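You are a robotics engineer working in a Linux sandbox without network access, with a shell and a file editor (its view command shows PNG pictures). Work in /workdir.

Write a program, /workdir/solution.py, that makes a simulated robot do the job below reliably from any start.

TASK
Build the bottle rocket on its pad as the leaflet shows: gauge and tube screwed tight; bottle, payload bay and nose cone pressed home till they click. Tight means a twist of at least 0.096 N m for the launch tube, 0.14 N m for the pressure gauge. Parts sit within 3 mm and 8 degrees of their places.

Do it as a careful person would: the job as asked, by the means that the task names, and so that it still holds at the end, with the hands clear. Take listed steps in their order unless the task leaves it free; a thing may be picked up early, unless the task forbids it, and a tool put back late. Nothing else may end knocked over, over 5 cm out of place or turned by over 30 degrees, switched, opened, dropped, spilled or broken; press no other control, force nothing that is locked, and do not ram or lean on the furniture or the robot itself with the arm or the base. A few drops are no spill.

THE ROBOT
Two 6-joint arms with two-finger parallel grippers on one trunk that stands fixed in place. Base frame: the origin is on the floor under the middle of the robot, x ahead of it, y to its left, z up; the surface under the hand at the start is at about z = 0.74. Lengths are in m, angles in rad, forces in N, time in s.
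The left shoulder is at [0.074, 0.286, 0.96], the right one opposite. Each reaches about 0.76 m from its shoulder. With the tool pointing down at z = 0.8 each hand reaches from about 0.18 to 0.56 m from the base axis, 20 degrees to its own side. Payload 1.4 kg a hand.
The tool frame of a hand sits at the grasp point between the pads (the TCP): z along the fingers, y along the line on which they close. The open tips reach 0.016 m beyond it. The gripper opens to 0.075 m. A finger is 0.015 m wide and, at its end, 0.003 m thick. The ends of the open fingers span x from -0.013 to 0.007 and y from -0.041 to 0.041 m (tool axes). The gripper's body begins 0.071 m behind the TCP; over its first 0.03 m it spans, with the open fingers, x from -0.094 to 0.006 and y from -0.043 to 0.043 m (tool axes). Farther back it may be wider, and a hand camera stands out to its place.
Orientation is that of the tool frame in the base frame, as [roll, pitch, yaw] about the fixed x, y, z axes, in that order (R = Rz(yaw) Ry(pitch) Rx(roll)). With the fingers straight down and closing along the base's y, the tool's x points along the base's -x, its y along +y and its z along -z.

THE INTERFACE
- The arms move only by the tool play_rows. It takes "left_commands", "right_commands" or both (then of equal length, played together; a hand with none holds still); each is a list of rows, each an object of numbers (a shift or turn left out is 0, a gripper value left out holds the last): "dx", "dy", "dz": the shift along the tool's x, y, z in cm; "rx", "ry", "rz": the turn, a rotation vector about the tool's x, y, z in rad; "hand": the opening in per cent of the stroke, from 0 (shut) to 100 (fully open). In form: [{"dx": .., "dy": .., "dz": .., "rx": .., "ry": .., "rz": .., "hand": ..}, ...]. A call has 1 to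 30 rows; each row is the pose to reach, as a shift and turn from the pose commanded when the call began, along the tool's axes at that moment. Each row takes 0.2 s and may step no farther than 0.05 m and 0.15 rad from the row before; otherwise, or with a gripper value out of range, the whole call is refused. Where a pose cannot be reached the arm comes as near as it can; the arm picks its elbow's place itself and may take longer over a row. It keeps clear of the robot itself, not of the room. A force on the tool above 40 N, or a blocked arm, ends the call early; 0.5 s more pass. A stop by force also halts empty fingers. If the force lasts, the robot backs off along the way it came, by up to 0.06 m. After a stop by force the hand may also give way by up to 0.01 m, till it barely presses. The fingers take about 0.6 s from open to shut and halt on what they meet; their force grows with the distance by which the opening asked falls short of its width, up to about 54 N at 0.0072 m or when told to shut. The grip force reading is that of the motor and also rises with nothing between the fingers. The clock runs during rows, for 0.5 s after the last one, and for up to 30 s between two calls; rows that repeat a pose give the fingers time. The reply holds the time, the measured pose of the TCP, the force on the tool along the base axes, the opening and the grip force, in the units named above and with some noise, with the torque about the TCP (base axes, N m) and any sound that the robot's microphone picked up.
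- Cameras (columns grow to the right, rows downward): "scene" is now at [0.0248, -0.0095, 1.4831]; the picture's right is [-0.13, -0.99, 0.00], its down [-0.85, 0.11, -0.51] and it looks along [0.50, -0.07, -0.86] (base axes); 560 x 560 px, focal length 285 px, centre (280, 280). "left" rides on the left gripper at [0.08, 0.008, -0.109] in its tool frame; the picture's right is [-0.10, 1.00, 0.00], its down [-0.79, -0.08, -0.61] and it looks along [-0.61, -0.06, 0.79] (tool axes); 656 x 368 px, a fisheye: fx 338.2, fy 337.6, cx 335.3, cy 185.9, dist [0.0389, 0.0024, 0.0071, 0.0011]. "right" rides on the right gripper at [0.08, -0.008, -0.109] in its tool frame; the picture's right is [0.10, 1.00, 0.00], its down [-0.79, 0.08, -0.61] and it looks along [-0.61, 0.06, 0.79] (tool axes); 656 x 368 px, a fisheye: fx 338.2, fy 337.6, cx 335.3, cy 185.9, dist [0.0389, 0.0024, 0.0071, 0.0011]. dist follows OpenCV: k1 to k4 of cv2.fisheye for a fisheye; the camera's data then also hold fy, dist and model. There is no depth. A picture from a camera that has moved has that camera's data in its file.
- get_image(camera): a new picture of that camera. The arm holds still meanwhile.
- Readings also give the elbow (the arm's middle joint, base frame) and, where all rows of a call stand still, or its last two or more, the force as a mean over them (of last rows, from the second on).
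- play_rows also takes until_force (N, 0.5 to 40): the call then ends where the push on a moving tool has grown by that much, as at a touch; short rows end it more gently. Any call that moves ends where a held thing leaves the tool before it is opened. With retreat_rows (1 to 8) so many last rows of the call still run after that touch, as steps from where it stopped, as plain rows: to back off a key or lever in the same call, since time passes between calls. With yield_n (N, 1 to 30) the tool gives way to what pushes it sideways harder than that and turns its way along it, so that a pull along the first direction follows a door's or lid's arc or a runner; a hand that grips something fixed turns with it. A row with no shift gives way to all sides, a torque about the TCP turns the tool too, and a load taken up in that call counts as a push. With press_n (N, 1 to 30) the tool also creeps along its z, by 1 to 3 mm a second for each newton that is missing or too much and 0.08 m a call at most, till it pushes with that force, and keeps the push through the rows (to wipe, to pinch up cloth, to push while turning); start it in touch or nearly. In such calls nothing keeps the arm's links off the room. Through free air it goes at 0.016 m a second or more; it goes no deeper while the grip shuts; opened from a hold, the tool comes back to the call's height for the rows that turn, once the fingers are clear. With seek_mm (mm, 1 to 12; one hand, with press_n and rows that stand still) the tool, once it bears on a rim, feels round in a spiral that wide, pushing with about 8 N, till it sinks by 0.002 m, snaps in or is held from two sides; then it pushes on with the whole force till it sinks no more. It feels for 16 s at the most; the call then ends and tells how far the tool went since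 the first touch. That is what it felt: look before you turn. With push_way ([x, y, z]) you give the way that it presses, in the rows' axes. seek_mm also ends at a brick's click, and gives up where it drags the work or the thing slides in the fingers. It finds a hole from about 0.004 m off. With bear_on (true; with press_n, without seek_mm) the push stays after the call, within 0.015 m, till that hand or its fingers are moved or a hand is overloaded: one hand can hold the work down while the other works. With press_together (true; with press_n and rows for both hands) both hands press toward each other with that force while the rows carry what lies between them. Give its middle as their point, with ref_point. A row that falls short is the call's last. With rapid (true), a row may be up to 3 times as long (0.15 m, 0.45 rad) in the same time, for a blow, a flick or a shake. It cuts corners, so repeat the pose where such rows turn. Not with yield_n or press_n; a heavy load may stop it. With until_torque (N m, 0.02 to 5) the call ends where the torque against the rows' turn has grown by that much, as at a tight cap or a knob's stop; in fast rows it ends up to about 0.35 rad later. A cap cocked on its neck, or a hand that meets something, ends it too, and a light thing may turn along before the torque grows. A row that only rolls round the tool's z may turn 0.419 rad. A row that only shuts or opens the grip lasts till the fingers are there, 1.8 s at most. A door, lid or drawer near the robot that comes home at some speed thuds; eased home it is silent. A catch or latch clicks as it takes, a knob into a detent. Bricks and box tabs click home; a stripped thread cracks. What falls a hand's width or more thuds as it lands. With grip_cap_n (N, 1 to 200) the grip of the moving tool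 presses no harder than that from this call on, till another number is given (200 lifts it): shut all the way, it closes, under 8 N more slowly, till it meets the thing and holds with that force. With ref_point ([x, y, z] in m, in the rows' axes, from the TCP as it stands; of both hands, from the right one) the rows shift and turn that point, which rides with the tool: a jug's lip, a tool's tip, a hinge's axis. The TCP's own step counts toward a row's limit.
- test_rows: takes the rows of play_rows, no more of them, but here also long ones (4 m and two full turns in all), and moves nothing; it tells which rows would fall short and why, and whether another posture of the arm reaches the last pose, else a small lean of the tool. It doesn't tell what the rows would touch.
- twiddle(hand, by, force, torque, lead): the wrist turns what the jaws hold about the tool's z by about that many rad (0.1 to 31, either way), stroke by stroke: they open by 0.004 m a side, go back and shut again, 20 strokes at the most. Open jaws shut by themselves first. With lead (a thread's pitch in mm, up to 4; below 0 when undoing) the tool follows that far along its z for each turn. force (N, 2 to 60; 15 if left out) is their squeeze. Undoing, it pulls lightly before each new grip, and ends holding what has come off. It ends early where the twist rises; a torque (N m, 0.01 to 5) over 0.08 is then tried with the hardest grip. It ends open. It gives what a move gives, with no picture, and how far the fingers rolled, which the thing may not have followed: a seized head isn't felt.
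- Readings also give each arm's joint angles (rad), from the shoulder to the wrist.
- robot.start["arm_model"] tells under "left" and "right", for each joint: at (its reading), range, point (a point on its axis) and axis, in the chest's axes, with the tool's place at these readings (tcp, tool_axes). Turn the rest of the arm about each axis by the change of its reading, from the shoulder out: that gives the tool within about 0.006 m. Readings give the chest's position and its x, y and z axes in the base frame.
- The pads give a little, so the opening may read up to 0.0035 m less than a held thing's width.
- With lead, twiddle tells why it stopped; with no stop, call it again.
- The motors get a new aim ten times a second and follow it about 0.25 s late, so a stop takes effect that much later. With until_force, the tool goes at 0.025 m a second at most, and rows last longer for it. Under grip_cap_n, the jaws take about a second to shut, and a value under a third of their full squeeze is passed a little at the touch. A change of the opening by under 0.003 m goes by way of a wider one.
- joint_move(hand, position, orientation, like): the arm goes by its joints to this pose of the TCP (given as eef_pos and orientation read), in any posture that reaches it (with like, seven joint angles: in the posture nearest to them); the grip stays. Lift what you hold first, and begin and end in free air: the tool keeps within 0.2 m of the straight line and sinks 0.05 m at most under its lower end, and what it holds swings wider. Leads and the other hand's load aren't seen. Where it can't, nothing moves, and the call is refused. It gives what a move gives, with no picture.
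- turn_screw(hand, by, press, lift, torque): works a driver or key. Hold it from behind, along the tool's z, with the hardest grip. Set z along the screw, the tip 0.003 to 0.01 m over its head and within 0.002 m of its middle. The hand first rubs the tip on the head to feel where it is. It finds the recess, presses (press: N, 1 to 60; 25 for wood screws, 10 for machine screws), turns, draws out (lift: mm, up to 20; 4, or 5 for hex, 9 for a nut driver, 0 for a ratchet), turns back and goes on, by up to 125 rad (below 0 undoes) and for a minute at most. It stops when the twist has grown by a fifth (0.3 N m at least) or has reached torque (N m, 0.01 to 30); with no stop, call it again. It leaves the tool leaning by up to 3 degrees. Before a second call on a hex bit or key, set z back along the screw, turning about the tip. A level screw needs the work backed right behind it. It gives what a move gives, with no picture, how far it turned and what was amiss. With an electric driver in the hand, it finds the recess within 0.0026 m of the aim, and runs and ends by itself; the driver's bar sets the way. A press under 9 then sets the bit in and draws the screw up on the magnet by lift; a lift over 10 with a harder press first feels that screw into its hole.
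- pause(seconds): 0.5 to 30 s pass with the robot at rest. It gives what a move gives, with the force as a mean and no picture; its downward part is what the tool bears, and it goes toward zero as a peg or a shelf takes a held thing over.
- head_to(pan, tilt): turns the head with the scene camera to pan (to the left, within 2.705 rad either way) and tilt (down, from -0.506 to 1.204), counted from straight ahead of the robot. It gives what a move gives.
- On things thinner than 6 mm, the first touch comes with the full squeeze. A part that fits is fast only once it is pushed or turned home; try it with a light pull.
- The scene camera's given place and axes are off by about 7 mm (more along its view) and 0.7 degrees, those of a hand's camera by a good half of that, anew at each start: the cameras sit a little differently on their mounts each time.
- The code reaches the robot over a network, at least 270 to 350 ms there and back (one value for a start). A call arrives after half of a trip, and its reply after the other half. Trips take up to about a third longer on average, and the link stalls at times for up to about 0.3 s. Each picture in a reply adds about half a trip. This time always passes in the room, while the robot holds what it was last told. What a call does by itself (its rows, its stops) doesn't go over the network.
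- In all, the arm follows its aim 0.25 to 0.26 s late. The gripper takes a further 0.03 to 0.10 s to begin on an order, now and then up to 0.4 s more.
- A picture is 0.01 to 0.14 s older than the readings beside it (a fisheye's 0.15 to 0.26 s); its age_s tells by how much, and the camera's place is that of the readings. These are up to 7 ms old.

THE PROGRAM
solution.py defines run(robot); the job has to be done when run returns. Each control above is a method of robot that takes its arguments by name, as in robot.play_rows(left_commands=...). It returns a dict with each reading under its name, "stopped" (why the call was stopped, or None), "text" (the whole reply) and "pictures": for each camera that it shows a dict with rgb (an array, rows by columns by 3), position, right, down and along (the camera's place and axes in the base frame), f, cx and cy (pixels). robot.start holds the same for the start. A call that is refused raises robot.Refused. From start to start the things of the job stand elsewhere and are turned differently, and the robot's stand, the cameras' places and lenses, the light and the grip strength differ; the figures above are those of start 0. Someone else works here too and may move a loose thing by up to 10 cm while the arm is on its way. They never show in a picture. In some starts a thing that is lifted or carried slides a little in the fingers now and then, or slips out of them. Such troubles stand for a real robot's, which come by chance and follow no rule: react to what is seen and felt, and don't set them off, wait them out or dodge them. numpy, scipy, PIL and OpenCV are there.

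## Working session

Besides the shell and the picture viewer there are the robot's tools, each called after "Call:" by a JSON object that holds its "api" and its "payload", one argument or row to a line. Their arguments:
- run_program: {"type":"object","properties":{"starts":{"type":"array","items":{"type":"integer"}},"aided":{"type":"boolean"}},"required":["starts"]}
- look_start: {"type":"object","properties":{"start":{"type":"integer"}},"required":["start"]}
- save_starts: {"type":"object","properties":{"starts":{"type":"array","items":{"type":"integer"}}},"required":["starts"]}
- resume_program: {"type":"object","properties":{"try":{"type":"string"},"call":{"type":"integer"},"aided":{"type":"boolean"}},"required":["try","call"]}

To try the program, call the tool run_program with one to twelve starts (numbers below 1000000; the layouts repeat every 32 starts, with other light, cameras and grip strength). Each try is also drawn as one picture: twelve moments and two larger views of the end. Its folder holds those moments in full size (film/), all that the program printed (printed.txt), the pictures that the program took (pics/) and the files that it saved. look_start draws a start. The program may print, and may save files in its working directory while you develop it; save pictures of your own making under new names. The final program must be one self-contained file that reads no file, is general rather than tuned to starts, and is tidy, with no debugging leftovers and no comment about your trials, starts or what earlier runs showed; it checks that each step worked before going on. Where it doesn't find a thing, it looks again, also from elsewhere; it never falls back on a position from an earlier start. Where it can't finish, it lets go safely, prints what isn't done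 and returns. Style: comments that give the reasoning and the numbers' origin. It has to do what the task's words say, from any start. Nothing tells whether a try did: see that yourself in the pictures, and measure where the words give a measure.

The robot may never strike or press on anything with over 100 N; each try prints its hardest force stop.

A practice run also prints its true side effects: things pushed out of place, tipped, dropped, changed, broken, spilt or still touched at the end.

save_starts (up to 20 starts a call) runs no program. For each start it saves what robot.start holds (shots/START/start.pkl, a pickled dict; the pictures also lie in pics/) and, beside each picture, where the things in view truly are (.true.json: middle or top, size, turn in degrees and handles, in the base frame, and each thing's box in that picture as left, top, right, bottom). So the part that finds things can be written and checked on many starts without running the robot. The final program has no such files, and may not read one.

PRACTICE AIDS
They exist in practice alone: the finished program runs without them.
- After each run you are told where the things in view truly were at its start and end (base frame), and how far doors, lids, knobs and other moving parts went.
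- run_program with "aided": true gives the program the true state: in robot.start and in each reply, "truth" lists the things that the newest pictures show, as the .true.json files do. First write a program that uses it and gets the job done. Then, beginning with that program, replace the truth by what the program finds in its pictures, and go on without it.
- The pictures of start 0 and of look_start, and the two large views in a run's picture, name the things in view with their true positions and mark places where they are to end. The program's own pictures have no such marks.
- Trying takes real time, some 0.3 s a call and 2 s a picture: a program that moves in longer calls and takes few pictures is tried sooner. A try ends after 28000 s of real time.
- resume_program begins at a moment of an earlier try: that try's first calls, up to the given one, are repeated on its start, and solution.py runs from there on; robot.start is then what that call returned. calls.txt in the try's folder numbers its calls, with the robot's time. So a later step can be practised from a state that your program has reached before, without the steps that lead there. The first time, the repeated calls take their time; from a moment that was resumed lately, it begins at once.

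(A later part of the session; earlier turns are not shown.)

```bash
cd /workdir && cat src/g_sight.py src/h_space.py
```

```text
# ---------------------------------------------------------------------------
# Finding things and keeping track of them
# ---------------------------------------------------------------------------

# The colours by which each kind is sought, and the height and half width of that patch in mm.
# The large and striking come first, so that they are not taken for something smaller.
TELLTALES = dict(
    pad=(['green'], 22, 70), leaflet=(['white'], 120, 110), rack=(['wood', 'red'], 20, 55),
    stand=(['wood'], 20, 35), can=(['blue'], 35, 32), collar=(['yellow'], 28, 26),
    nose=(['red'], 45, 32), bay=(['white'], 22, 30), gauge=(['white', 'black'], 25, 20),
    chute=(['orange'], 22, 15), seal=(['black'], 5, 16), ballast=(['lead'], 12, 21),
    bottle=(['red'], 87, 22), tube=(['white'], 20, 14), fin=(['red'], 10, 22))
FURNITURE = ('pad', 'leaflet', 'rack', 'stand')
SEEN, UNSEEN = 0.4, -0.15       # scores of View.match() that prove a thing there, or gone


def resting_poses(kind, fallen):
    """The ways in which a thing may stand or lie on a flat surface, its middle over the origin."""
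    yaws = dict(can=np.arange(0, 90, 15), leaflet=np.arange(-130, -49, 10)).get(
        kind, np.arange(0, 360, 15) if kind in FURNITURE + ('fin',) else [0])
    turns = [rot_z(yaw * DEG) for yaw in yaws]
    if fallen and kind not in FURNITURE:
        if kind in ('gauge', 'collar', 'can', 'bottle', 'bay', 'ballast'):
            turns += [R @ rot_x(TURN / 2) for R in turns]
        rolls = dict(can=[45], fin=[0, 180], seal=[]).get(kind, [0])
        turns += [rot_z(yaw * DEG) @ rot_x(TURN / 4) @ rot_z(roll * DEG)
                  for yaw in range(0, 360, 20) for roll in rolls]
    shape = SHAPES[kind]
    return [frame([*-(R @ shape.centre)[:2], -(shape.corners @ R[2]).min()], R) for R in turns]


class World:
    def __init__(self, start, make_arm):
        self.state = state = Filter()
        self.arms = [make_arm(state, name, start) for name in ('left', 'right')]
        self.head = Node(state, None, camera_pose(start['pictures']['scene']))
        self.head_camera = Node(state, self.head, np.eye(4), six(5, 5, 8, 0.5, 0.5, 0.5))
        self.table_colours = {}
        self.parts = parts = {kind: Thing(state, kind) for kind in TELLTALES
                              if kind not in ('tube', 'fin')}
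        parts['socket'] = Thing(state, 'socket', parts['pad'], frame(SOCKET_PLACE),
                                six(1, 1, 0.3, 0, 0, 0))
        parts['stud'] = Thing(state, 'stud', parts['pad'], frame(STUD_PLACE), six(2, 2, 0.5, 0, 0, 0))
        parts['tube'] = Thing(state, 'tube', parts['stand'], STAND_HOLE, six(2, 2, 0.5, 1, 1, 0))
        self.fins = [Thing(state, 'fin', parts['rack'], slot, six(2, 1, 0.3, 1, 0.3, 1))
                     for slot in RACK_SLOTS]
        self.things = [*parts.values(), *self.fins]
        self.scores = {}
        self.footprint = []     # places where things have stood, which therefore are table

    def bodies(self, camera, without=()):
        return ([body for arm in self.arms for body in arm.bodies(camera) if body[2] not in without]
                + [(thing.shape, thing.pose(), thing) for thing in self.things
                   if thing.known() and thing not in without])

    def group(self, node):
        """A node with all that rides on it."""
        return [node] + [t for t in self.things if t is not node and t.found and t.rides_on(node)]

    def ground(self, p):
        """The height of what a loose thing would lie on at p."""
        pad = self.parts['pad']
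        on_pad = pad.found and (abs(carry(inv(pad.local), p)[:2]) < pad.shape.high[:2]).all()
        return TABLE + PAD_TOP * on_pad

    def study(self, picture, camera, focus=(), search=False):
        """Learn from a picture. The things in focus are checked more closely than the rest;
        with search, all that are missing are looked for."""
        view = View(picture, camera)
        self.table_colours[camera] = view.read_colours(self.bodies(camera),
                                                       self.table_colours.get(camera))
        self.scores, hints, nodes = {}, {}, []
        fingers = camera.parent.fingers if search and camera is not self.head_camera else []
        for node in fingers + self.things:
            if node in fingers or node.known() and self.worth_fitting(view, node, focus):
                if self.track(view, node, node in focus, hints):
                    nodes.append(node)
        self.fit(view, [n for n in nodes if n in fingers or n.known()], hints)
        doubted = [t for t in focus if t.found and not t.built and t.parent not in self.arms
                   and t.kind in TELLTALES and self.scores.get(t, 1) < SEEN]
        for thing in sorted(self.things, key=lambda t: [*TELLTALES, t.kind].index(t.kind)):
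            if thing in doubted or not thing.found and (search or thing in focus):
                hint = self.search(view, thing)
                if hint:
                    self.fit(view, self.group(thing), {thing: hint})
                    self.footprint += [thing.place()[:2]]
        return view

    @staticmethod
    def worth_fitting(view, thing, focus):
        middle = thing.middle()
        pixels = thing.shape.radius * view.scale(middle)
        near = any(t.rides_on(thing) for t in focus) or view.scale(middle) > 600 or not focus
        return near and pixels > 4 and view.shows(view.project(middle), -0.7 * pixels)

    def pixel_spread(self, view, node, X, own=False):
        """The covariance of where X shows in the picture; with own, from the node's place alone."""
        J = view.slopes(np.array([X, X]), np.eye(2)) @ (node.jacobian() - view.camera.jacobian())
        at = node.at if own else slice(None)
        return J[:, at] @ self.state.P[at, at] @ J[:, at].T

    def track(self, view, node, closely, hints):
        """Check by its colours where a node shows. Returns whether its edges should be fitted."""
        X = carry(node.pose(), node.shape.centre)
        loose = isinstance(node, Thing) and not isinstance(node.parent, Thing)
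        if isinstance(node, Thing) and not (loose or closely):
            if np.trace(self.pixel_spread(view, node, X, own=True)) < 3 ** 2:
                return True
        spread = self.pixel_spread(view, node, X)
        reach = 3 * math.sqrt(np.linalg.eigvalsh(spread)[1]) + 3 + loose * 0.012 * view.scale(X)
        group = self.group(node)
        score, share, shift, noise = view.match([(n.shape, n.pose(), n) for n in group],
                                                self.bodies(view.camera, group), min(reach, 70))
        if shift is None or share < 0.2:
            return False
        if share > 0.4:
            self.scores[node] = score
        if score < 0.15:
            if isinstance(node, Thing) and node.parent is None and score < UNSEEN and share > 0.7:
                self.lose(node)
            return score > -0.1 and np.trace(spread) < 3 ** 2
        if loose and shift @ np.linalg.solve(spread + noise, shift) > 3.5 ** 2:
            node.blur(six(15, 15, 0, 0, 0, 5) if node.parent is None else six(8, 1, 8, 1, 8, 1))
        hints[node] = node.shape.centre, view.project(X) + shift, noise
        return True

    @staticmethod
    def lose(thing):
        thing.last_place = thing.place()
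        thing.parent, thing.found, thing.built = None, False, False

    def search(self, view, thing):
        """Look for a thing all over a picture, and put it where it shows best."""
        colours, height, half = TELLTALES[thing.kind]
        fallen = thing.found or thing.last_place is not None
        group = self.group(thing)
        others = self.bodies(view.camera, group)
        layout = [(n.shape, inv(thing.pose()) @ n.pose()) for n in group]
        poses = resting_poses(thing.kind, fallen)

        def trial(T, reach, detail):
            score, share, shift, noise = view.match([(s, T @ L, None) for s, L in layout], others,
                                                    reach, detail)
            if shift is None or share < (0.35 if thing.kind in FURNITURE else 0.6):
                return -1, T, None
            X = carry(T, thing.shape.centre)
            uv = view.project(X) + shift
            return score, shifted(T, view.on_plane(uv, X[2]) - X), (thing.shape.centre, uv, noise)

        best = -1, None, None
        for uv in self.patches(view, others, colours, height * MM, half * MM):
            spot = view.on_plane(uv, TABLE + height * MM)
            floor = TABLE if thing.kind in FURNITURE else self.ground(spot)
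            reach = view.scale(spot) * (0.5 * thing.shape.radius + 0.01)
            tried = []
            for T in poses:
                up = carry(T, thing.shape.centre)[2] if fallen else height * MM
                tried.append(trial(shifted(T, [*view.on_plane(uv, floor + up)[:2], floor]), reach, 16))
            _, T, _ = max(tried, key=lambda t: t[0])
            for yaw in (0, -5, 5) if len(poses) > 1 else (0,):
                turned = swung(T, carry(T, thing.shape.centre), rot_z(yaw * DEG))
                best = max(best, trial(turned, 0.3 * reach, 30), key=lambda t: t[0])
        score, T, hint = best
        self.best = best #DEV
        if score < max(SEEN, self.scores.get(thing, -1) + 0.15):
            if thing.found and self.scores[thing] < UNSEEN:
                self.lose(thing)
            return None
        upright = abs(T[2, 2]) > 0.99
        thing.put(None, T, six(50, 50, 0.1, 0, 0, 8) if upright else six(50, 50, 1.5, 4, 4, 12),
                  carry(T, thing.shape.centre))
        thing.found, self.scores[thing] = True, score
        return hint

    @staticmethod
    def patches(view, bodies, colours, height, half):
        """The pixels of up to three patches of these colours that no known body accounts for."""
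        cell = max(0.004, half / 4)
        xy = grid((0.12, -0.75), (int(0.95 / cell), int(1.5 / cell)), cell)
        uv = view.project(np.dstack([xy, np.full(xy.shape[:2], TABLE + height)]))
        like = np.max([view.like(COLOURS.index(c), uv) for c in colours], 0) * view.shows(uv)
        likely = like > 0.3
        like[likely] -= view.like(view.cast(bodies, uv[likely])[3], uv[likely])
        like = np.float32(np.maximum(like, 0) * likely)
        inner, outer = (cv2.GaussianBlur(like, (0, 0), k * half / cell) for k in (0.55, 1.5))
        contrast = inner - outer
        peaks = (contrast >= cv2.dilate(contrast, np.ones((7, 7)))) & (contrast > 0.08)
        return uv[peaks][np.argsort(-contrast[peaks])[:3]]

    def fit(self, view, nodes, hints):
        """Update the filter with the nodes' edges, seeking them ever nearer to where they should be."""
        if not nodes:
            return
        state, total, samples = self.state, np.zeros(len(self.state.P)), {}
        for i, reach in enumerate((0, 8, 5, 3, 2, 2)):
            if i in (1, 3):
                samples = view.outlines(nodes, self.bodies(view.camera))
            H, b, camera = np.zeros_like(state.P), np.zeros_like(total), view.camera.jacobian()
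            for node in nodes:
                A, g = self.evidence(view, node, samples.get(node), hints.get(node), reach)
                J = node.jacobian() - camera
                H += J.T @ A @ J
                b += J.T @ g
            P = np.linalg.solve(np.eye(len(H)) + state.P @ H, state.P)
            step = P @ (b + H @ total) - total
            state.correct(step)
            total += step
        state.P = (P + P.T) / 2

    @staticmethod
    def evidence(view, node, samples, hint, reach):
        """What the picture says of a node's twist against the camera: information matrix and vector."""
        T = node.pose()
        A, g = np.zeros((6, 6)), np.zeros(6)
        if samples and len(samples[0]) > 5:
            edges, colours, side = samples
            X, uv, normal, _ = view.edge_places(T, edges)
            miss, quality = view.find_edges(uv, normal, colours, reach)
            noise = 0.3 * reach
            weight = quality / (1 + (miss / noise) ** 2) ** 1.5 / noise ** 2
            # Blur makes an outline seem up to 0.4 pixels too wide or narrow all round.
            rows = np.c_[view.slopes(X, normal), side]
            A, g = rows.T * weight @ rows, rows.T @ (weight * miss)
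            share = A[:6, 6] / (A[6, 6] + 0.4 ** -2)
            A, g = A[:6, :6] - np.outer(share, A[6, :6]), g[:6] - share * g[6]
        if hint:
            X = carry(T, hint[0])
            rows = view.slopes(np.array([X, X]), np.eye(2))
            weighted = np.linalg.solve(hint[2], rows)
            A, g = A + rows.T @ weighted, g + weighted.T @ (hint[1] - view.project(X))
        # However many edges agree, the model's own errors set a floor to what they can tell.
        X = carry(T, node.shape.centre)
        ray = X - view.camera.place()
        across, turn = 0.15 * MM + 0.3 / view.scale(X), 0.1 * DEG + 0.2 * MM / node.shape.radius
        floor = pose_twists(X, onto(UP, ray)) * [across, across, across + 0.002 * norm(ray), *[turn] * 3]
        damp = np.linalg.inv(np.eye(6) + A @ floor @ floor.T)
        return damp @ A, damp @ g


# ---------------------------------------------------------------------------
# Keeping clear of things
# ---------------------------------------------------------------------------

ROOMY = 0.035       # clearances are not told apart beyond this
STROKE = 0.075      # the gripper's full opening


def finger_balls():
    """Balls (x, y, z, radius) that fill the finger on the +y side."""
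    balls = []
    for z in (13.7, 8, 1, -7, -15, -24, -34, -45, -55):
        front, back, inner, outer, thin = (np.interp(-z, -FINGER[:, 0], c) for c in FINGER.T[1:])
        for share in np.linspace(0, 1, math.ceil((front - back) / (9 - min(z, 0) / 8)) + 1):
            r = (outer + share * (thin - outer) - inner) / 2
            balls.append((front - r + share * (back - front + 2 * r), inner + r, z, r))
    return np.array(balls) * MM


FINGER_BALLS = finger_balls()
# The gripper's body, its motor, the camera and its stalk; all are 4 mm larger than life.
HAND_BALLS = np.array(
    [(x, y, -84, 22) for x in (-78, -56, -32, -10) for y in (-38, -13, 13, 38)]
    + [(-44, 0, z, 42) for z in (-125, -160)] + [(80, y, -110, 19) for y in (-7, 7)]
    + [(x, 0, -128 + x / 5, 12) for x in (5, 25, 45, 62)]) * MM


def hand_balls(gap):
    finger = FINGER_BALLS + [0, gap / 2, 0, 0]
    return np.vstack([HAND_BALLS, finger, finger * [1, -1, 1, 1]])


def link_balls(points):
    """Balls along the forearm and the wrist."""
    share = np.linspace(0, 1, 6)[:, None]
    line = points[..., 2:3, :] * (1 - share) + points[..., 3:4, :] * share
    line = np.concatenate([line, points[..., 4:5, :]], -2)
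    return np.concatenate([line, np.full(line.shape[:-1] + (1,), 0.055)], -1)


def load_balls(thing):
    """Points all round a thing in a hand, in the tool's frame."""
    points = []
    for *middle, hx, hy, hz, r in thing.shape.bulk:
        rim = r * level(np.arange(10) * TURN / 10) if r else np.array(
            [(a * hx, b * hy, 0) for a in (-1, 0, 1) for b in (-1, 1)])
        points += [rim + middle + z * UP for z in np.linspace(-hz, hz, 2 + int(hz / 0.015))]
    return np.pad(carry(thing.local, np.vstack(points)), ((0, 0), (0, 1)))


def placed(T, balls):
    centres = carry(T, balls[:, :3])
    return np.concatenate([centres, np.broadcast_to(balls[:, 3:], centres.shape[:-1] + (1,))], -1)


def distance_to(bulk, points):
    """From each point to the nearest of some rounded boxes; below 0 inside one."""
    out = abs(points[:, None] - bulk[:, :3]) - bulk[:, 3:6]
    side = norm(np.maximum(out[..., :2], 0)) + np.minimum(out[..., :2].max(-1), 0) - bulk[:, 6]
    top = out[..., 2]
    return (np.hypot(np.maximum(side, 0), np.maximum(top, 0))
            + np.minimum(np.maximum(side, top), 0)).min(1)


class Space:
    """What one arm has to keep clear of."""

    def __init__(self, world, arm, ignore=(), loaded=False, other_arm=True):
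        self.arm = arm
        self.solids = [(inv(t.pose()), t.shape) for t in world.things if t.known()
                       and not any(t.rides_on(n) for n in (*ignore, *world.arms))]
        self.load = np.vstack([np.zeros((0, 4))] + [load_balls(t) for t in world.things
                                                    if loaded and t.parent is arm])
        other = world.arms[world.arms[0] is arm]
        self.other = np.vstack([link_balls(other.points), placed(other.tool, HAND_BALLS[::3]),
                                [[*other.tool[:3, 3], 0.05]]]) if other_arm else np.zeros((0, 4))

    def clearance(self, q, gap):
        """How far the arm stays from everything, for each of a stack of joint readings."""
        points, _, tool = self.arm.chain(q)
        balls = np.concatenate([link_balls(points),
                                placed(tool, np.vstack([hand_balls(gap), self.load]))], 1)
        centres, radii = balls[..., :3].reshape(-1, 3), balls[..., 3].ravel()
        room = np.minimum(centres[:, 2] - radii - TABLE, ROOMY)
        for T, shape in self.solids:
            middle = carry(inv(T), shape.centre)
            near = np.flatnonzero(centres[:, 2] - radii < middle[2] + shape.radius + ROOMY)
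            near = near[norm(centres[near] - middle) - radii[near] < shape.radius + ROOMY]
            if len(near):
                room[near] = np.minimum(
                    room[near], distance_to(shape.bulk, carry(T, centres[near])) - radii[near])
        room = room.reshape(len(q), -1).min(1)
        coarse = balls[:, ::3]
        if len(self.other):
            apart = norm(coarse[:, :, None, :3] - self.other[:, :3]) - self.other[:, 3] - 0.02
            room = np.minimum(room, (apart.min(2) - coarse[..., 3]).min(1))
        # The arm's own foot is a column 0.05 m in radius under its shoulder.
        camera = carry(tool, HAND_BALLS[18, :3]) - shoulder(self.arm.side)
        return np.minimum(room, np.where(camera[:, 2] < 0.08, norm(camera[:, :2]) - 0.07, ROOMY))

    def sweep(self, a, b):
        """Joint readings from a to b, close enough together for nothing to slip between them."""
        return np.linspace(a, b, 2 + int(self.length(a, b) / 0.008))

    @staticmethod
    def length(a, b):
        """About how far the hand's farthest point goes; the figures are each joint's lever."""
        return norm((a - b) * [0.5, 0.5, 0.4, 0.24, 0.18, 0.12])

    def stops(self, start, goal):
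        """Where a path may turn: above and behind both of its ends, and high over the table."""
        arm, poses = self.arm, []
        for q in (start, goal):
            T = arm.chain(q)[2]
            back, home = -T[:3, 2], -level(q[0])
            poses += [shifted(T, way * far) for far in (0.03, 0.07, 0.13, 0.2)
                      for way in (UP, back, unit(UP + home), unit(UP + 3 * home))]
        for bearing in np.linspace(start[0], goal[0], 3):
            poses += [frame(shoulder(arm.side) + out * level(bearing) + up * UP, pointing(bearing, tilt))
                      for out, up, tilt in ((0.3, 0, 0.1), (0.45, 0.03, 0.55), (0.33, 0.17, 0.5),
                                            (0.48, 0.17, 0.9))]
        stops = arm.solve(np.array(poses))
        return np.vstack([start, goal, stops[slack(stops) > 0.03]])

    def path(self, goal, gap):
        """The shortest way by some stops that keeps clear, as closely spaced joint readings."""
        stops = self.stops(self.arm.q, goal)
        ends, at_ends = self.arm.chain(stops[:2])[2][:, :3, 3], self.clearance(stops[:2], gap)

        def spare(q, wanted):
            """Near its ends a path can't be asked for more room than the ends have."""
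            away = norm(self.arm.chain(q)[2][:, None, :3, 3] - ends)
            asked = at_ends - 0.0015 + wanted * 10 * np.maximum(away - 0.05, 0)
            return self.clearance(q, gap) - np.minimum(wanted, asked.min(1))

        for wanted in (0.025, 0.008):
            cost = self.length(stops[:, None], stops) + 0.03
            bad = spare(stops, wanted) < 0
            cost[bad] = cost[:, bad] = 0
            proved = set()
            for _ in range(120):
                _, before = dijkstra(cost, indices=1, return_predecessors=True)
                if before[0] < 0:
                    break
                route = [0]
                while route[-1] != 1:
                    route.append(before[route[-1]])
                legs = list(zip(route, route[1:]))
                for i, j in legs:
                    if (i, j) not in proved and spare(self.sweep(stops[i], stops[j]), wanted).min() < 0:
                        cost[i, j] = cost[j, i] = 0
                        break
                    proved.add((i, j))
                else:
                    return np.vstack([self.sweep(stops[i], stops[j])[1:] for i, j in legs])
        raise Trouble(f'no clear way for the {self.arm.name} arm')
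```

```bash
cd /workdir && cat src/i_arm.py src/k_job.py dev.py off.py build.py; cat src/shades.txt; cat train.py
```

```text
# ---------------------------------------------------------------------------
# Moving an arm
# ---------------------------------------------------------------------------

class Arm(ArmModel):
    """The poses given to these methods are where the tool is to be in truth."""

    def __init__(self, robot, state, name, start):
        super().__init__(state, name, start)
        self.robot = robot
        self.command = self.reading
        self.lead = np.zeros(6)     # what is added to a command, against sag and friction
        self.opening = STROKE
        self.parked = False
        self.stopped, self.heard = None, ''

    def play(self, commands, **options):
        """Play poses as the motors count them. Returns False if that was stopped on the way."""
        self.parked = False
        for first in range(0, len(commands), 30):
            batch = commands[first:first + 30]
            steps = inv(self.command) @ np.array(batch)
            rows = [dict(zip(('dx', 'dy', 'dz', 'rx', 'ry', 'rz', 'hand'),
                             map(float, (*100 * D[:3, 3], *rotvec(D), 100 * self.opening / STROKE))))
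                    for D in steps]
            reply = self.robot.play_rows(**{f'{self.name}_commands': rows}, **options)
            self.read(reply)
            self.command = batch[-1]
            self.heard += str(reply.get('heard') or '')
            self.stopped = reply['stopped'] or ('out of reach' in reply['text'] and 'out of reach')
            if self.stopped:
                self.command = self.reading
                return False
        return True

    def follow(self, q, pace=0.045, hold=0, **options):
        """Go along joint readings, at most pace (one figure, or one for each) in a row's time."""
        poses = np.concatenate([[self.command], nudged(forward(self.side, q)[2], self.lead)])
        steps = inv(poses[:-1]) @ poses[1:]
        pace = np.broadcast_to(pace, len(q))
        # A row may step 0.05 m and 0.15 rad; slow rows turn more slowly too.
        time = np.r_[0, np.cumsum(np.maximum(
            norm(steps[:, :3, 3]) / pace, norm(rotvec(steps)) / np.minimum(0.13, 8 * pace)) + 1e-9)]
        commands = []
        for t in np.linspace(0, time[-1], math.ceil(time[-1]) + 1)[1:]:
            i = min(np.searchsorted(time, t), len(q)) - 1
            share = (t - time[i]) / (time[i + 1] - time[i])
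            commands.append(nudged(poses[i], share * offset(poses[i], poses[i + 1])))
        return self.play(commands + commands[-1:] * hold, **options)

    def reach(self, poses):
        q = self.solve(np.array(poses))
        if slack(q).min() < -0.02:
            raise Trouble(f'out of the {self.name} arm\'s reach')
        return q

    def line(self, T, pace=0.015):
        """Go straight to T."""
        if not self.follow(self.reach([T]), pace):
            raise Trouble(f'the {self.name} arm was stopped: {self.stopped}')

    def settle(self, T, across=0.001, along=0.002, tries=4):
        """Go straight to T, and correct until the readings agree: across and along the upright."""
        self.line(T)
        for _ in range(tries):
            miss = offset(self.tool, T)
            if norm(miss[:2]) < across and abs(miss[2]) < along and norm(miss[3:]) < 0.012:
                return
            self.lead = np.clip(self.lead + 0.9 * miss, -LEAD_LIMIT, LEAD_LIMIT)
            self.line(T)

    def grip(self, opening, squeeze=None):
        """Open to so many m, or, with a squeeze in N, shut on what is there."""
        self.opening = min(opening, STROKE)
        self.play([self.command] * (6 if squeeze else 2), **({'grip_cap_n': squeeze} if squeeze else {}))

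    def ease(self):
        """Stop pushing against whatever the hand has met."""
        self.line(self.tool)


LEAD_LIMIT = six(10, 10, 14, 2, 2, 2)       # more than sag and friction call for


# ---------------------------------------------------------------------------
# The job
# ---------------------------------------------------------------------------

class Handler:
    """Looking and moving about."""

    def __init__(self, robot):
        self.robot = robot
        self.world = World(robot.start, functools.partial(Arm, robot))
        self.arms, self.parts = self.world.arms, self.world.parts

    def look(self, arm, *focus, search=False):
        picture = self.robot.get_image(camera=arm.name)['pictures'][arm.name]
        self.world.study(picture, arm.camera, focus, search)

    def look_from_above(self, *focus):
        picture = self.robot.get_image(camera='scene')['pictures']['scene']
        self.world.head.local = camera_pose(picture)
        self.world.study(picture, self.world.head_camera, focus, True)

    def travel(self, arm, T):
        """Go to T by a clear way, the other arm having made room."""
        self.park(self.arms[self.arms[0] is arm])
        self.move(arm, T)

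    def move(self, arm, T):
        space = Space(self.world, arm, loaded=True)
        gap = max(arm.gap, arm.opening)
        q = space.path(arm.reach([T])[0], gap)
        arm.lead = np.array([0, 0, SAG, 0, 0, 0])
        if not arm.follow(q, np.clip(0.005 + 1.2 * space.clearance(q, gap), 0.008, 0.045)):
            raise Trouble(f'the {arm.name} arm was stopped: {arm.stopped}')

    def park(self, arm):
        if not arm.parked:
            self.move(arm, self.post(arm, 65, 0.27, 1.0, 10, 65))
            arm.parked = True

    @staticmethod
    def post(arm, bearing, out, z, tilt, facing):
        """A pose by bearing and distance from the shoulder; degrees count to the arm's own side."""
        place = shoulder(arm.side) + out * level(arm.side * bearing * DEG)
        return frame([*place[:2], z], pointing(arm.side * facing * DEG, tilt * DEG))

    def survey(self):
        """Find everything. Seeing the same things from many postures also tells the arms' errors."""
        pictures = self.robot.start['pictures']
        for arm in self.arms:
            self.world.study(pictures[arm.name], arm.camera, (), True)
        for arm in self.arms:
            self.park(arm)
        self.robot.head_to(pan=0, tilt=0.95)
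        self.look_from_above()
        for arm in self.arms:
            for post in SURVEY:
                self.travel(arm, self.post(arm, *post))
                self.look(arm, search=True)


SAG = 0.003
SURVEY = [(35, 0.3, 1.0, 25, -35), (0, 0.27, 0.98, -10, 0), (-5, 0.33, 1.02, 25, 0),
          (-45, 0.33, 1.0, 10, -20), (-35, 0.42, 0.97, 20, -45)]


class Job(Handler):
    def work(self):
        self.survey()


# ------------------------------- development only -------------------------------
import pickle, time, os, sys, traceback
np.set_printoptions(precision=1, suppress=True, linewidth=220)
NAMES={'launch pad':'pad','neck seal':'seal','release collar':'collar','fin can':'can','rocket fin':'fin','ballast weight':'ballast','rolled parachute':'chute','launch tube':'tube','rocket bottle':'bottle','payload bay':'bay','nose cone':'nose','pressure gauge':'gauge','fin holder':'rack','bottle holder':'stand'}
def snapshot(w):
    M=w.state.members; d=[]
    for m in M:
        e={k:v for k,v in m.__dict__.items() if k not in('state','parent','shape','robot','fingers','camera','at')}
        if hasattr(m,'parent'): e['parent']=M.index(m.parent) if m.parent else None
        d.append(e)
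    return dict(members=d,P=np.float32(w.state.P),colours={M.index(k):v for k,v in w.table_colours.items()},footprint=w.footprint)
def restore(w,s):
    M=w.state.members; w.state.P=np.float64(s['P']); w.table_colours={M[k]:v for k,v in s['colours'].items()}; w.footprint=s['footprint']
    for m,e in zip(M,s['members']):
        m.__dict__.update(e)
        if 'parent' in e: m.parent=None if e['parent'] is None else M[e['parent']]
class Tap:
    def __init__(s,robot,n=0): s.robot=robot; s.start=robot.start; s.Refused=robot.Refused; s.n=n; s.truth=None; s.moves=open('moves.pkl','wb'); s.clock=0
    def __getattr__(s,k):
        def call(**kw):
            r=getattr(s.robot,k)(**kw); s.n+=1; s.clock=r.get('clock',s.clock)
            if k=='get_image': s.truth=r.get('truth')
            if r.get('stopped') or r.get('heard') or 'out of reach' in r['text']:
                extra=[l for l in r['text'].split('\n') if not l.startswith(('clock','left_','right_','chest','head','truth','left joints','right joints','stops so far'))]
                print(f'   [{s.n}]',' '.join(extra)[:230])
            return r
        return call
TAP=None; RESUME=None; STOP=None
def note(*a): print(f'[{TAP.n}]' if TAP else '',*a,flush=True)
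_study=World.study
def study(w,picture,camera,focus=(),search=False):
    if TAP is None: return _study(w,picture,camera,focus,search)
    pickle.dump(dict(n=TAP.n,world=snapshot(w),pic={k:v for k,v in picture.items() if k!='rgb'},camera=w.state.members.index(camera),focus=[w.state.members.index(t) for t in focus],search=search,truth=TAP.truth),LOOKS); LOOKS.flush()
    t=time.process_time(); had=[x for x in w.things if x.found]; v=_study(w,picture,camera,focus,search); CPU[0]+=time.process_time()-t
    s=f"look {'scene' if camera is w.head_camera else camera.parent.name[0]}"
    for x in w.things:
        if x in focus or x.found!=(x in had):
            s+=f" | {x.kind}{'' if x.found else ' LOST'} {w.scores.get(x,np.nan):.2f}"
            c=[t for t in TAP.truth or [] if NAMES.get(t['name'])==x.kind]
            if c and x.known():
                p=x.middle()+(x.pose()[:3,0]*.01 if x.kind=='pad' else 0); t=min(c,key=lambda t:norm(p-t['centre'])); e=(p-t['centre'])*1e3
                if x.kind in('pad','rack','stand'): e[2]=0
                s+=f" e{e} t{lean(x.pose())/DEG:.0f}/{t['tilt']}"
    note(s); return v
World.study=study
_play=Arm.play
def play(a,commands,**o):
    r=_play(a,commands,**o)
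    if TAP: pickle.dump(dict(n=TAP.n,arm=a.name,rows=len(commands),cmd=commands[-1],read=a.reading,tool=a.tool,q=a.q,lead=a.lead,force=a.force,moment=a.moment,gap=a.gap,opt=o,stopped=a.stopped),TAP.moves); TAP.moves.flush()
    return r
Arm.play=play
def mark(job):
    if TAP: pickle.dump(dict(n=TAP.n,world=snapshot(job.world)),MARKS); MARKS.flush()
def loadall(fn):
    f=open(fn,'rb'); out=[]
    while True:
        try: out.append(pickle.load(f))
        except EOFError: return out
CPU=[0]
def run(robot):
    global TAP,LOOKS,MARKS
    LOOKS=open('looks.pkl','wb'); MARKS=open('marks.pkl','wb'); TAP=Tap(robot,RESUME[1] if RESUME else 0); start=robot.start
    if RESUME:
        import glob
        TAP.start=dict(start,pictures=pickle.load(open('/workdir/shots/0/start.pkl','rb'))['pictures'])
    job=Job(TAP)
    if RESUME:
        restore(job.world,[m for m in loadall(f'/workdir/runs/{RESUME[0]}/marks.pkl') if m['n']==RESUME[1]][-1]['world']); job.survey=lambda:None
    try: (STOP or Job.work)(job)
    except Exception: traceback.print_exc(file=sys.stdout)
    note(f'clock {TAP.clock:.0f} cpu {time.process_time():.0f} vision {CPU[0]:.0f}')
# offline helpers: exec'd on top of the program's source
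import sys,pickle,json,time,os,glob
sys.path.insert(0,'/workdir')
import build as _b
open('/tmp/sol.py','w').write(_b.source(upto=os.environ.get('UPTO','z')))
exec(compile(open('/tmp/sol.py').read(),'/tmp/sol.py','exec'))
from mont import mont
np.set_printoptions(precision=2,suppress=True,linewidth=200)
NAMES={'launch pad':'pad','neck seal':'seal','release collar':'collar','fin can':'can','rocket fin':'fin','ballast weight':'ballast','rolled parachute':'chute','launch tube':'tube','rocket bottle':'bottle','payload bay':'bay','nose cone':'nose','pressure gauge':'gauge','fin holder':'rack','bottle holder':'stand'}
def truepose(t):
    n=NAMES[t['name']]; R=rot_z(t['yaw']*DEG); p=np.array([*t['centre'][:2],t['foot_top_z'][0]])
    if n=='pad': p=p-R@[0.010,0,0]
    if n=='fin': p=p-R@[0.0275,0,0]
    return n,frame(p,R)
def layout(i):
    import tab; T=tab.things(i%32); out={}
    for k,t in T.items():
        if k!='fins': n,P=truepose(t); out[n]=P
    if 'rack' not in out:
        P=[truepose(t)[1] for t in T['fins']]
        out['rack']=frame([*(np.mean([p[:3,3] for p in P],0)+P[0][:3,0]*.0255)[:2],TABLE],P[0][:3,:3])
    P=out['tube']; out['stand']=frame([*(P[:3,3]-P[:3,0]*.05)[:2],TABLE],P[:3,:3]@rot_z(TURN/2))
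    return out
def overlay(w,view,zoom=1,crop=None,gamma=.8):
    im=(255*(np.clip(view.rgb[:,:,::-1],0,255)/255.)**gamma).astype(np.uint8)
    o=np.zeros(2)
    if crop: o=np.array(crop[:2]); im=im[crop[1]:crop[3],crop[0]:crop[2]]
    im=cv2.resize(im,None,fx=zoom,fy=zoom,interpolation=cv2.INTER_CUBIC)
    nodes=[t for t in w.things if t.known()]+(view.camera.parent.fingers if view.camera is not w.head_camera else [])
    for n,(e,c,s) in view.outlines(nodes,w.bodies(view.camera)).items():
        for p,cc in zip(view.project(carry(n.pose(),e[:,:3])),c):
            cv2.circle(im,tuple((((p-o+.5)*zoom-.5)*16).astype(int).tolist()),int(6+4*zoom),(255,255,0) if cc[0]!=cc[1] else (255,0,255),-1,cv2.LINE_AA,4)
    return im
import sys,glob,re,os
def source(dev=True,upto='z'):
    out=''
    for f in sorted(glob.glob('/workdir/src/[a-z]_*.py')):
        if os.path.basename(f)[0]>upto: continue
        out+=open(f).read()
    out=out.replace('#SHADES\n',open('/workdir/src/shades.txt').read())
    if not dev: out=''.join(l for l in out.splitlines(True) if '#DEV' not in l)
    return out
if __name__=='__main__':
    final='final' in sys.argv
    s=source(not final)
    if not final:
        s+=open('/workdir/dev.py').read()
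        for extra in sys.argv[1:]: s+=open(extra).read()
    open('/workdir/solution.py','w').write(s); compile(s,'solution.py','exec'); print(len(s.splitlines()),'lines')
SHADES = [
    ('table', 0.000, 0.000, -0.010, 0.021, 0.029, 0.140, -0.59, 0.00, 0.00),
    ('table', 0.015, -0.020, -0.240, 0.028, 0.038, 0.140, -0.70, 0.00, 0.00),
    ('table', 0.025, -0.035, 0.480, 0.022, 0.028, 0.160, -0.60, 0.00, 0.00),
    ('green', -0.126, -0.195, -0.758, 0.091, 0.074, 0.390, 0.51, 0.65, 0.11),
    ('green', -0.138, -0.287, -0.423, 0.030, 0.038, 0.121, -0.08, 0.36, 0.18),
    ('red', 1.249, -0.200, -0.739, 0.147, 0.116, 0.235, -0.45, -0.43, 0.46),
    ('yellow', 0.311, -1.391, -0.384, 0.050, 0.341, 0.334, -0.64, -0.49, 0.57),
    ('blue', -0.528, 0.552, -0.776, 0.153, 0.091, 0.292, -0.88, 0.58, -0.67),
    ('orange', 0.642, -0.568, -0.339, 0.060, 0.132, 0.308, -0.91, -0.19, 0.16),
    ('wood', 0.380, -0.455, -0.368, 0.039, 0.067, 0.256, -0.57, -0.15, -0.08),
    ('white', 0.107, -0.084, 0.004, 0.049, 0.061, 0.187, -0.85, 0.08, 0.03),
    ('white', 0.130, -0.111, 0.287, 0.023, 0.033, 0.198, -0.71, 0.04, -0.01),
    ('grey', 0.081, -0.072, -0.502, 0.041, 0.041, 0.416, 0.13, 0.17, -0.09),
    ('lead', 0.099, -0.045, -0.660, 0.029, 0.038, 0.307, -0.63, 0.21, -0.10),
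    ('black', 0.076, -0.048, -0.970, 0.051, 0.048, 0.430, -0.70, 0.04, -0.17),
    ('brass', 0.293, -0.947, -0.561, 0.080, 0.249, 0.310, -0.79, -0.01, 0.45),
    ('hand', 0.095, -0.067, -0.962, 0.052, 0.046, 0.201, -0.63, 0.31, -0.23),
    ('hand', -0.020, 0.000, -1.200, 0.110, 0.090, 0.250, -0.30, 0.00, 0.00),
]
exec(open('/workdir/off.py').read())
from scipy.spatial import Delaunay
rng=np.random.default_rng(0); S={c:[] for c in COLOURS[:ANY]}
def collect(w,v,k=60):
    B=w.bodies(v.camera); f,_=v.figures(B,w.table_colours[v.camera]); st=1 if v.camera is w.head_camera else 2
    uv=grid((0,0),v.size//st,st)
    if st==1: uv=uv[140:400,60:500]
    d,who,_,c=v.cast(B,uv); f=f[uv[...,1],uv[...,0]]
    good=np.array([b[2] is not None and w.scores.get(b[2],w.scores.get(b[2].parent,0))>.25 for b in B]+[True])[who]
    hull=Delaunay([t.place()[:2] for t in w.things if t.known() and t.kind!='leaflet'])
    good&=(who>=0)|(hull.find_simplex(v.on_plane(uv,TABLE)[...,:2])>=0)
    for i,n in enumerate(COLOURS[:ANY]):
        m=cv2.erode(np.uint8((c==i)&good),np.ones((3,3)) if n not in('brass','black','grey') else np.ones((2,2)))>0; x=f[m]
        kk=k*(5 if n=='table' else 1)
        if len(x): S[n].append(x[rng.permutation(len(x))[:kk]])
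def setup(i):
    s=pickle.load(open(f'shots/{i}/start.pkl','rb')); w=World(s,ArmModel); w.search=lambda *a:None
    for k,T in layout(i).items():
        if k!='tube': w.parts[k].put(None,T,six(1,1,.1,0,0,.5)); w.parts[k].found=True
    return s,w
for i in sorted(map(int,os.listdir('shots'))):
    s,w=setup(i)
    for a in w.arms: collect(w,w.study(s['pictures'][a.name],a.camera,search=True))
    collect(w,w.study(s['pictures']['scene'],w.head_camera,search=True),25)
for run,i in(('006_start0',0),('007_start0',0),('007_start4',4),('008_start4',4)):
    s,w=setup(i)
    for a in w.arms: w.study(s['pictures'][a.name],a.camera,search=True)
    for l in pickle.load(open(f'runs/{run}/log.pkl','rb'))[::1 if run[2]!='7' else 3]:
        if l['cam']=='scene' or l['tag'][:3] in('hys','ope','han'): continue
        for a in w.arms: a.read(l['read'])
        a=w.arms[l['cam']=='right']; collect(w,w.study(l['pic'],a.camera),30)
for f in glob.glob('colours/*.pkl'):
    for n,x in pickle.load(open(f,'rb')).items(): S[n]+=x
pickle.dump(S,open('/tmp/S.pkl','wb'))
```

View /workdir/start0/pics/000_scene.png

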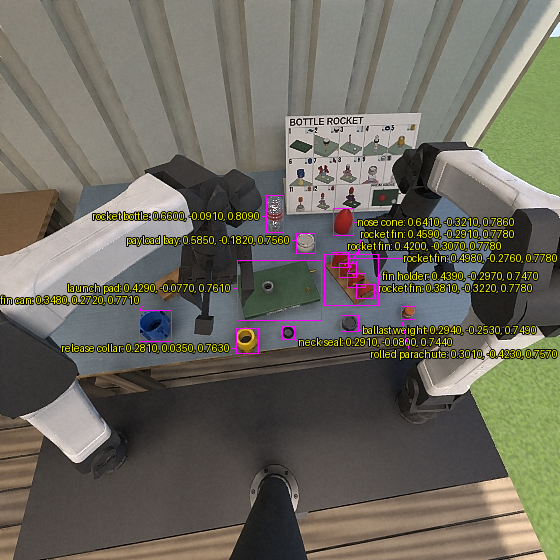

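```bash
cd /workdir && python3 build.py && python3 tab.py | head -80
```

```text
1524 lines
['launch pad', 'pressure gauge', 'launch tube', 'neck seal', 'release collar', 'fin can', 'fin holder', 'rocket bottle', 'payload bay', 'ballast weight', 'rolled parachute', 'nose cone']
 0  43, -8/ -82 | 64, 15 | 53, 17/ -56 | 29, -8 | 28,  4 | 35, 27 | 44,-30/ -68 | 66, -9 | 58,-18 | 29,-25 | 30,-42 | 64,-32 | [0.74, 0.782] [-68.0]
 1  36,  1/  -7 | 45, 14 | 50, 26/ -68 | 32, 14 | 31, 26 | 34, 42 | 32,-16/ -94 | 60, 37 | 46,-14 | 20,-28 | 18, -2 | 34,-32 | [0.74, 0.782] [-94.0]
 2  40, 11/ -86 | 55, 12 | 42, 37/ -95 | 45, 28 | 58, 32 | 26, 22 | 34,-10/ -88 | 32, 47 | 27,  6 | 49, -9 | 51,-23 | 58,  2 | [0.74, 0.782] [-88.0]
 3  48, -2/ 159 | 53, 37 | 38, 16/-105 | 28, 13 | 26,  2 | 27, 22 | 40,-22/ -60 | 45, 21 | 55,-18 | 57,-27 | 50,-33 | 26,-25 | [0.74, 0.782] [-60.0]
 4  41,  5/ -93 | 32, 33 | 55, 27/-130 | 56, -1 | 28,-13 | 27, 21 | 43,-19/ -58 | 41, 40 | 58,-20 | 25,-22 | 37,-31 | 36,-40 | [0.74, 0.782] [-58.0]
 5  49,  7/  -9 | 49, 50 | 58, 30/ -94 | 39, 26 | 72, 17 | 42, 36 |   --   | 57, 21 | 60,-36 | 36,-31 | 69,  6 | 64,-26 | [0.74, 0.782] [-114.0]
 6  45,-11/  15 | 35, 18 | 50, 16/ -94 | 62, 12 | 34,  9 | 49,  6 | 38,-33/-115 | 26, -6 | 52,-26 | 35,-50 | 60,-26 | 53,-40 | [0.74, 0.782] [-115.0]
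 7  45,  4/ -90 | 32, 18 | 60, 20/ -89 | 69, 13 | 45, 25 | 32, 31 | 41,-16/ -73 | 56, 48 | 49,-29 | 32, -5 | 58,  7 | 33,-35 | [0.74, 0.782] [-73.0]
 8  37, -6/-178 | 29, 10 | 50, 14/ -89 | 40, 12 | 52, 33 | 27, 24 | 40,-21/-101 | 64, 12 | 60,-26 | 33,-37 | 26,-24 | 43,-40 | [0.74, 0.782] [-101.0]
 9  56,  1/  11 | 42, 15 | 66, 23/-112 | 38,  7 | 52, 21 | 41, 26 | 44,-24/-101 | 51, 35 | 48,-39 | 57,-40 | 57,-27 | 58,-19 | [0.74, 0.782] [-101.0]
10  32,  4/ 177 | 41, 29 | 50, 31/ -95 | 33, 21 | 54, 14 | 29, 32 | 36,-16/ -69 | 42, 18 | 54,  2 | 32,-38 | 32,-29 | 54,-12 | [0.74, 0.782] [-69.0]
11  47,  0/ -34 | 56, 32 | 65, 18/ -90 | 40, 22 | 57, 41 | 41, 41 | 55,-22/-114 | 51, 20 | 70, -0 | 71,-10 | 39,-30 | 70,-40 | [0.74, 0.782] [-114.0]
12  35,  9/ -90 | 53, 33 | 43, 27/ -96 | 23,  6 | 28, 28 | 45, 48 | 32,-10/ -90 | 48, 13 | 35,-33 | 47,-15 | 28,-20 | 48,  0 | [0.74, 0.782] [-90.0]
13  43,-10/ -84 | 28,-21 | 58,  3/ -82 | 34, 11 | 59, -8 | 42, 20 | 44,-30/ -86 | 44,  9 | 62,-40 | 62,-49 | 57,-27 | 40,-47 | [0.74, 0.782] [-86.0]
14  52, -9/ -84 | 38,  6 | 74,  8/-100 | 68,-14 | 37,-14 | 39, 22 | 52,-33/ -96 | 55, 16 | 68,-34 | 40,-51 | 36,-29 | 54,-47 | [0.74, 0.782] [-96.0]
15  48,-11/ -92 | 55, 11 | 71,  8/-109 | 64,-13 | 45, 10 | 45, 21 | 42,-31/ -87 | 72, 31 | 65,-33 | 35,-16 | 65,-25 | 50,-41 | [0.74, 0.782] [-87.0]
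16  39,  4/  38 | 25, 31 | 59, 17/ -85 | 41, 38 | 28, 23 | 31, 47 |   --   | 48, 27 | 63,  7 | 36,-38 | 24,-13 | 25,-20 | [0.74, 0.782] [-100.0]
17  46, -4/ 174 | 50, 17 | 65, 25/-109 | 72, -1 | 38, 21 | 45, 36 | 52,-24/ -80 | 73,  9 | 67, -9 | 58,-44 | 58,-35 | 41,-42 | [0.74, 0.782] [-80.0]
18  44,  5/  12 | 34, 43 | 51, 29/ -82 | 43, 19 | 33, 26 | 23, 14 | 37,-14/ -74 | 55, 38 | 22,  2 | 25,-25 | 50, -7 | 38,-26 | [0.74, 0.782] [-74.0]
19  37,  3/ -91 | 26,  8 | 58, 20/ -66 | 27, 41 | 27, 22 | 36, 34 | 33,-19/ -76 | 48, 41 | 55, -5 | 28,-29 | 26, -0 | 42,-31 | [0.74, 0.782] [-76.0]
20  50, -6/ -93 | 35, -2 | 53, 21/ -87 | 66, 30 | 37,  8 | 41, 26 | 47,-26/ -88 | 68,  3 | 65, -5 | 50,-35 | 41,-45 | 64,-42 | [0.74, 0.782] [-88.0]
21  40,  1/-178 | 45, 22 | 58, 28/ -64 | 29, 36 | 30, 18 | 38, 36 | 31,-16/ -85 | 47, 14 | 47,-40 | 28,-30 | 46,-24 | 49,-14 | [0.74, 0.782] [-85.0]
22  49,  5/ -89 | 22, 30 | 39, 34/-102 | 20, 23 | 24, 40 | 32,  3 |   --   | 31, 16 | 29,-38 | 21, 11 | 27,-27 | 41,-28 | [0.74, 0.782] [-85.0]
23  49,  9/ 157 | 77, 33 | 47, 36/ -81 | 43, 28 | 32, 30 | 34, 43 | 40,-10/ -75 | 67, 31 | 59, -7 | 30,  4 | 46,-23 | 32,-27 | [0.74, 0.782] [-75.0]
24  33,  4/ -90 | 48, -4 | 50, 21/-114 | 52,  5 | 19, -0 | 38, 30 | 35,-18/ -89 | 38, 40 | 52,-17 | 20,-18 | 45,-26 | 31,-40 | [0.74, 0.782] [-89.0]
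25  43,  6/-116 | 28,  8 | 51, 25/ -90 | 64, 34 | 26, -3 | 37, 29 | 32,-18/ -74 | 50, 48 | 31,-35 | 57,-36 | 48,-29 | 58,-25 | [0.74, 0.782] [-74.0]
26  46, 11/ 168 | 58, 39 | 69, 29/ -92 | 34, 33 | 45, 35 | 56, 55 |   --   | 66,  9 | 39,-32 | 36,-10 | 55,-21 | 65, -7 | [0.74, 0.782] [-92.0]
27  41, -8/  -1 | 47, 34 | 45,  5/-112 | 59, -2 | 74, 14 | 33, 27 |   --   | 65,  5 | 60,-24 | 42,-38 | 31,-29 | 63,-13 | [0.74, 0.782] [-105.0]
28  40, -5/ -11 | 32, 25 | 58, 22/ -55 | 57, -2 | 23, 13 | 40, 37 | 35,-21/ -89 | 24, 41 | 39, 15 | 22,  1 | 22,-17 | 46,-32 | [0.74, 0.782] [-89.0]
29  44,-10/ -91 | 29,  8 | 56, 14/ -80 | 43, 10 | 30, -2 | 36, 29 |   --   | 69, 13 | 61, -6 | 31,-42 | 32,-21 | 47,-50 | [0.74, 0.782] [-71.0]
30  50, -6/ -90 | 37, 14 | 64, 15/-107 | 36, -6 | 51, 14 | 46, 35 | 42,-28/ -90 | 66, -1 | 64,-22 | 58,-35 | 62, -7 | 51,-48 | [0.74, 0.782] [-90.0]
31  54,  6/ 121 | 37, 30 | 59, 26/ -88 | 71, 27 | 31, 40 | 34,  7 | 43,-18/ -90 | 45, 27 | 57,-18 | 34,-30 | 30,-16 | 46,-30 | [0.74, 0.782] [-90.0]
{'fin can', 'launch tube', 'fins', 'ballast weight', 'neck seal', 'payload bay', 'fin holder', 'rocket bottle', 'pressure gauge', 'nose cone', 'release collar', 'rolled parachute', 'bottle holder', 'launch pad'}
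0 [0.2679, 0.0584, 1.0097] [3.138, 0.003, -3.141] [0.3256, -0.3191, 0.9623] [3.135, 0.004, -3.136] [0.0001, 0.0, 0.9599] [-0.133, 1.038] 285.4 338.2 338.2
1 [0.2921, 0.1618, 1.0133] [-3.136, -0.002, 3.142] [0.313, -0.1072, 0.9629] [-3.136, -0.018, -3.136] [0.0001, -0.0003, 0.9601] [0.058, 1.061] 222.8 338.2 338.2
2 [0.282, 0.1779, 1.0192] [-3.137, -0.005, -3.141] [0.3072, -0.1277, 0.962] [3.136, -0.003, -3.138] [-0.0, 0.0002, 0.9599] [0.316, 1.07] 246.3 338.2 338.2
3 [0.2721, 0.0322, 0.9952] [-3.14, 0.007, 3.14] [0.3286, -0.2181, 0.9631] [3.138, -0.004, 3.141] [-0.0, -0.0001, 0.9601] [0.04, 1.091] 238.6 338.2 338.2
4 [0.3236, 0.0805, 0.9629] [-3.133, 0.0, 3.14] [0.3263, -0.2224, 0.9624] [3.136, 0.0, 3.141] [-0.0, 0.0001, 0.96] [-0.024, 1.087] 265.8 338.2 338.2
5 [0.2604, 0.4645, 0.9617] [3.133, -0.002, -3.14] [0.2622, -0.4606, 1.0091] [-3.124, 0.0, 3.136] [0.0001, -0.0001, 0.9601] [0.148, 1.164] 233.5 338.2 338.2
6 [0.2722, 0.0323, 0.9642] [-3.14, 0.007, 3.138] [0.2957, -0.2616, 1.0234] [3.136, 0.002, 3.14] [0.0002, -0.0, 0.96] [-0.318, 1.058] 275.9 338.2 338.2
7 [0.2917, 0.1617, 1.0123] [3.14, -0.005, -3.141] [0.3091, -0.1175, 0.996] [-3.134, -0.021, -3.136] [0.0001, -0.0001, 0.96] [-0.026, 1.054] 253.3 338.2 338.2
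8 [0.294, 0.4071, 0.9616] [3.129, -0.007, -3.14] [0.3168, -0.236, 0.9636] [3.137, 0.002, 3.142] [0.0001, -0.0, 0.96] [-0.119, 0.937] 259.9 338.2 338.2
9 [0.322, 0.0941, 0.9628] [3.138, 0.003, 3.142] [0.2258, -0.5023, 0.9624] [-3.126, -0.002, 3.137] [0.0, 0.0002, 0.96] [-0.012, 0.85] 269.7 338.2 338.2
10 [0.3133, 0.1147, 0.9899] [-3.138, -0.002, 3.138] [0.3089, -0.1255, 0.9858] [3.138, -0.004, -3.14] [-0.0, 0.0, 0.96] [0.002, 1.1] 260.5 338.2 338.2
11 [0.3037, 0.1365, 1.0191] [-3.136, -0.002, 3.138] [0.2583, -0.472, 0.962] [-3.135, -0.002, 3.138] [0.0002, 0.0002, 0.9598] [0.091, 1.005] 213.8 338.2 338.2
12 [0.3083, 0.1271, 0.9624] [3.14, -0.004, 3.14] [0.304, -0.1315, 0.9618] [-3.136, -0.017, -3.138] [0.0001, -0.0, 0.9599] [0.113, 1.096] 240.8 338.2 338.2
13 [0.3018, 0.3938, 0.9603] [3.126, -0.004, -3.138] [0.2032, -0.5193, 0.9617] [-3.129, 0.002, 3.14] [0.0001, 0.0001, 0.9602] [-0.23, 1.037] 244.6 338.2 338.2
14 [0.3013, 0.3983, 0.9647] [3.128, 0.003, -3.135] [0.2506, -0.5941, 0.9631] [-3.126, -0.007, 3.14] [0.0001, 0.0001, 0.96] [-0.26, 0.904] 229.9 338.2 338.2
15 [0.2976, 0.4045, 0.9833] [3.124, -0.002, -3.136] [0.3029, -0.2533, 0.9625] [3.138, 0.002, -3.141] [-0.0001, -0.0001, 0.96] [-0.169, 1.133] 214.9 338.2 338.2
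16 [0.2868, 0.1717, 0.9969] [3.138, 0.002, 3.14] [0.2805, -0.4359, 0.9614] [-3.124, 0.002, 3.136] [-0.0, 0.0001, 0.9598] [0.185, 1.035] 234.7 338.2 338.2
17 [0.2795, 0.4389, 0.9612] [3.129, -0.005, -3.138] [0.3265, -0.2207, 0.9876] [3.136, -0.005, 3.14] [-0.0001, -0.0, 0.9601] [-0.101, 1.004] 250.0 338.2 338.2
18 [0.3129, 0.1147, 0.9638] [-3.136, 0.0, 3.138] [0.2646, -0.4573, 1.0135] [-3.123, 0.0, 3.138] [0.0001, 0.0, 0.96] [0.133, 1.124] 286.9 338.2 338.2
19 [0.2498, 0.1115, 1.0205] [3.136, 0.002, 3.138] [0.3243, -0.0825, 0.9617] [3.141, 0.002, -3.14] [0.0001, 0.0001, 0.9599] [0.096, 1.065] 290.5 338.2 338.2
20 [0.2666, 0.0635, 1.0036] [3.141, 0.003, 3.141] [0.3043, -0.2506, 0.9987] [3.136, -0.002, -3.141] [0.0, 0.0001, 0.9598] [-0.155, 0.99] 261.1 338.2 338.2
21 [0.2849, 0.4272, 0.9622] [3.122, -0.002, -3.14] [0.3191, -0.2316, 0.9951] [3.138, -0.003, -3.141] [0.0001, 0.0003, 0.96] [0.016, 1.166] 242.5 338.2 338.2
22 [0.298, 0.4004, 0.9626] [3.127, -0.003, -3.14] [0.2879, -0.2688, 0.9637] [3.136, -0.002, -3.142] [0.0, -0.0, 0.96] [0.082, 0.981] 215.5 338.2 338.2
23 [0.2494, 0.4792, 0.9622] [3.122, 0.002, -3.138] [0.3178, -0.1001, 0.9629] [3.137, -0.002, -3.14] [0.0001, -0.0001, 0.96] [0.209, 1.107] 208.9 338.2 338.2
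24 [0.3062, 0.1276, 0.962] [3.138, -0.012, 3.136] [0.3, -0.1479, 0.9619] [3.138, -0.001, 3.14] [-0.0001, 0.0, 0.96] [0.012, 1.084] 260.9 338.2 338.2
25 [0.2851, 0.4285, 0.9633] [3.129, 0.004, -3.14] [0.3497, -0.1839, 0.9627] [3.137, -0.002, 3.141] [-0.0, 0.0, 0.96] [0.009, 1.162] 211.7 338.2 338.2
26 [0.2562, 0.4746, 1.0055] [3.124, 0.004, -3.14] [0.269, -0.4542, 0.9607] [-3.128, -0.003, 3.14] [-0.0002, 0.0001, 0.96] [0.086, 0.935] 209.7 338.2 338.2
27 [0.2673, 0.0602, 0.9642] [-3.141, 0.006, 3.14] [0.213, -0.5121, 0.9623] [-3.124, -0.005, 3.138] [0.0, 0.0001, 0.96] [-0.056, 1.054] 259.9 338.2 338.2
28 [0.3054, 0.1374, 0.9586] [-3.138, -0.007, 3.14] [0.3193, -0.1007, 0.9629] [-3.14, 0.005, -3.138] [0.0001, 0.0, 0.96] [0.173, 1.091] 251.6 338.2 338.2
29 [0.3199, 0.094, 0.9625] [-3.135, 0.0, 3.14] [0.2303, -0.4952, 1.0082] [-3.119, 0.002, 3.14] [0.0002, 0.0, 0.9599] [-0.209, 1.187] 212.9 338.2 338.2
30 [0.3178, 0.1079, 0.962] [3.14, 0.004, -3.14] [0.2445, -0.4825, 1.0003] [-3.128, 0.0, 3.14] [0.0001, 0.0001, 0.9602] [0.005, 1.009] 227.0 338.2 338.2
31 [0.2812, 0.4369, 0.9599] [3.129, -0.003, -3.138] [0.3331, -0.2122, 0.9631] [3.137, 0.0, 3.141] [-0.0, -0.0001, 0.96] [0.12, 1.045] 208.9 338.2 338.2
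```

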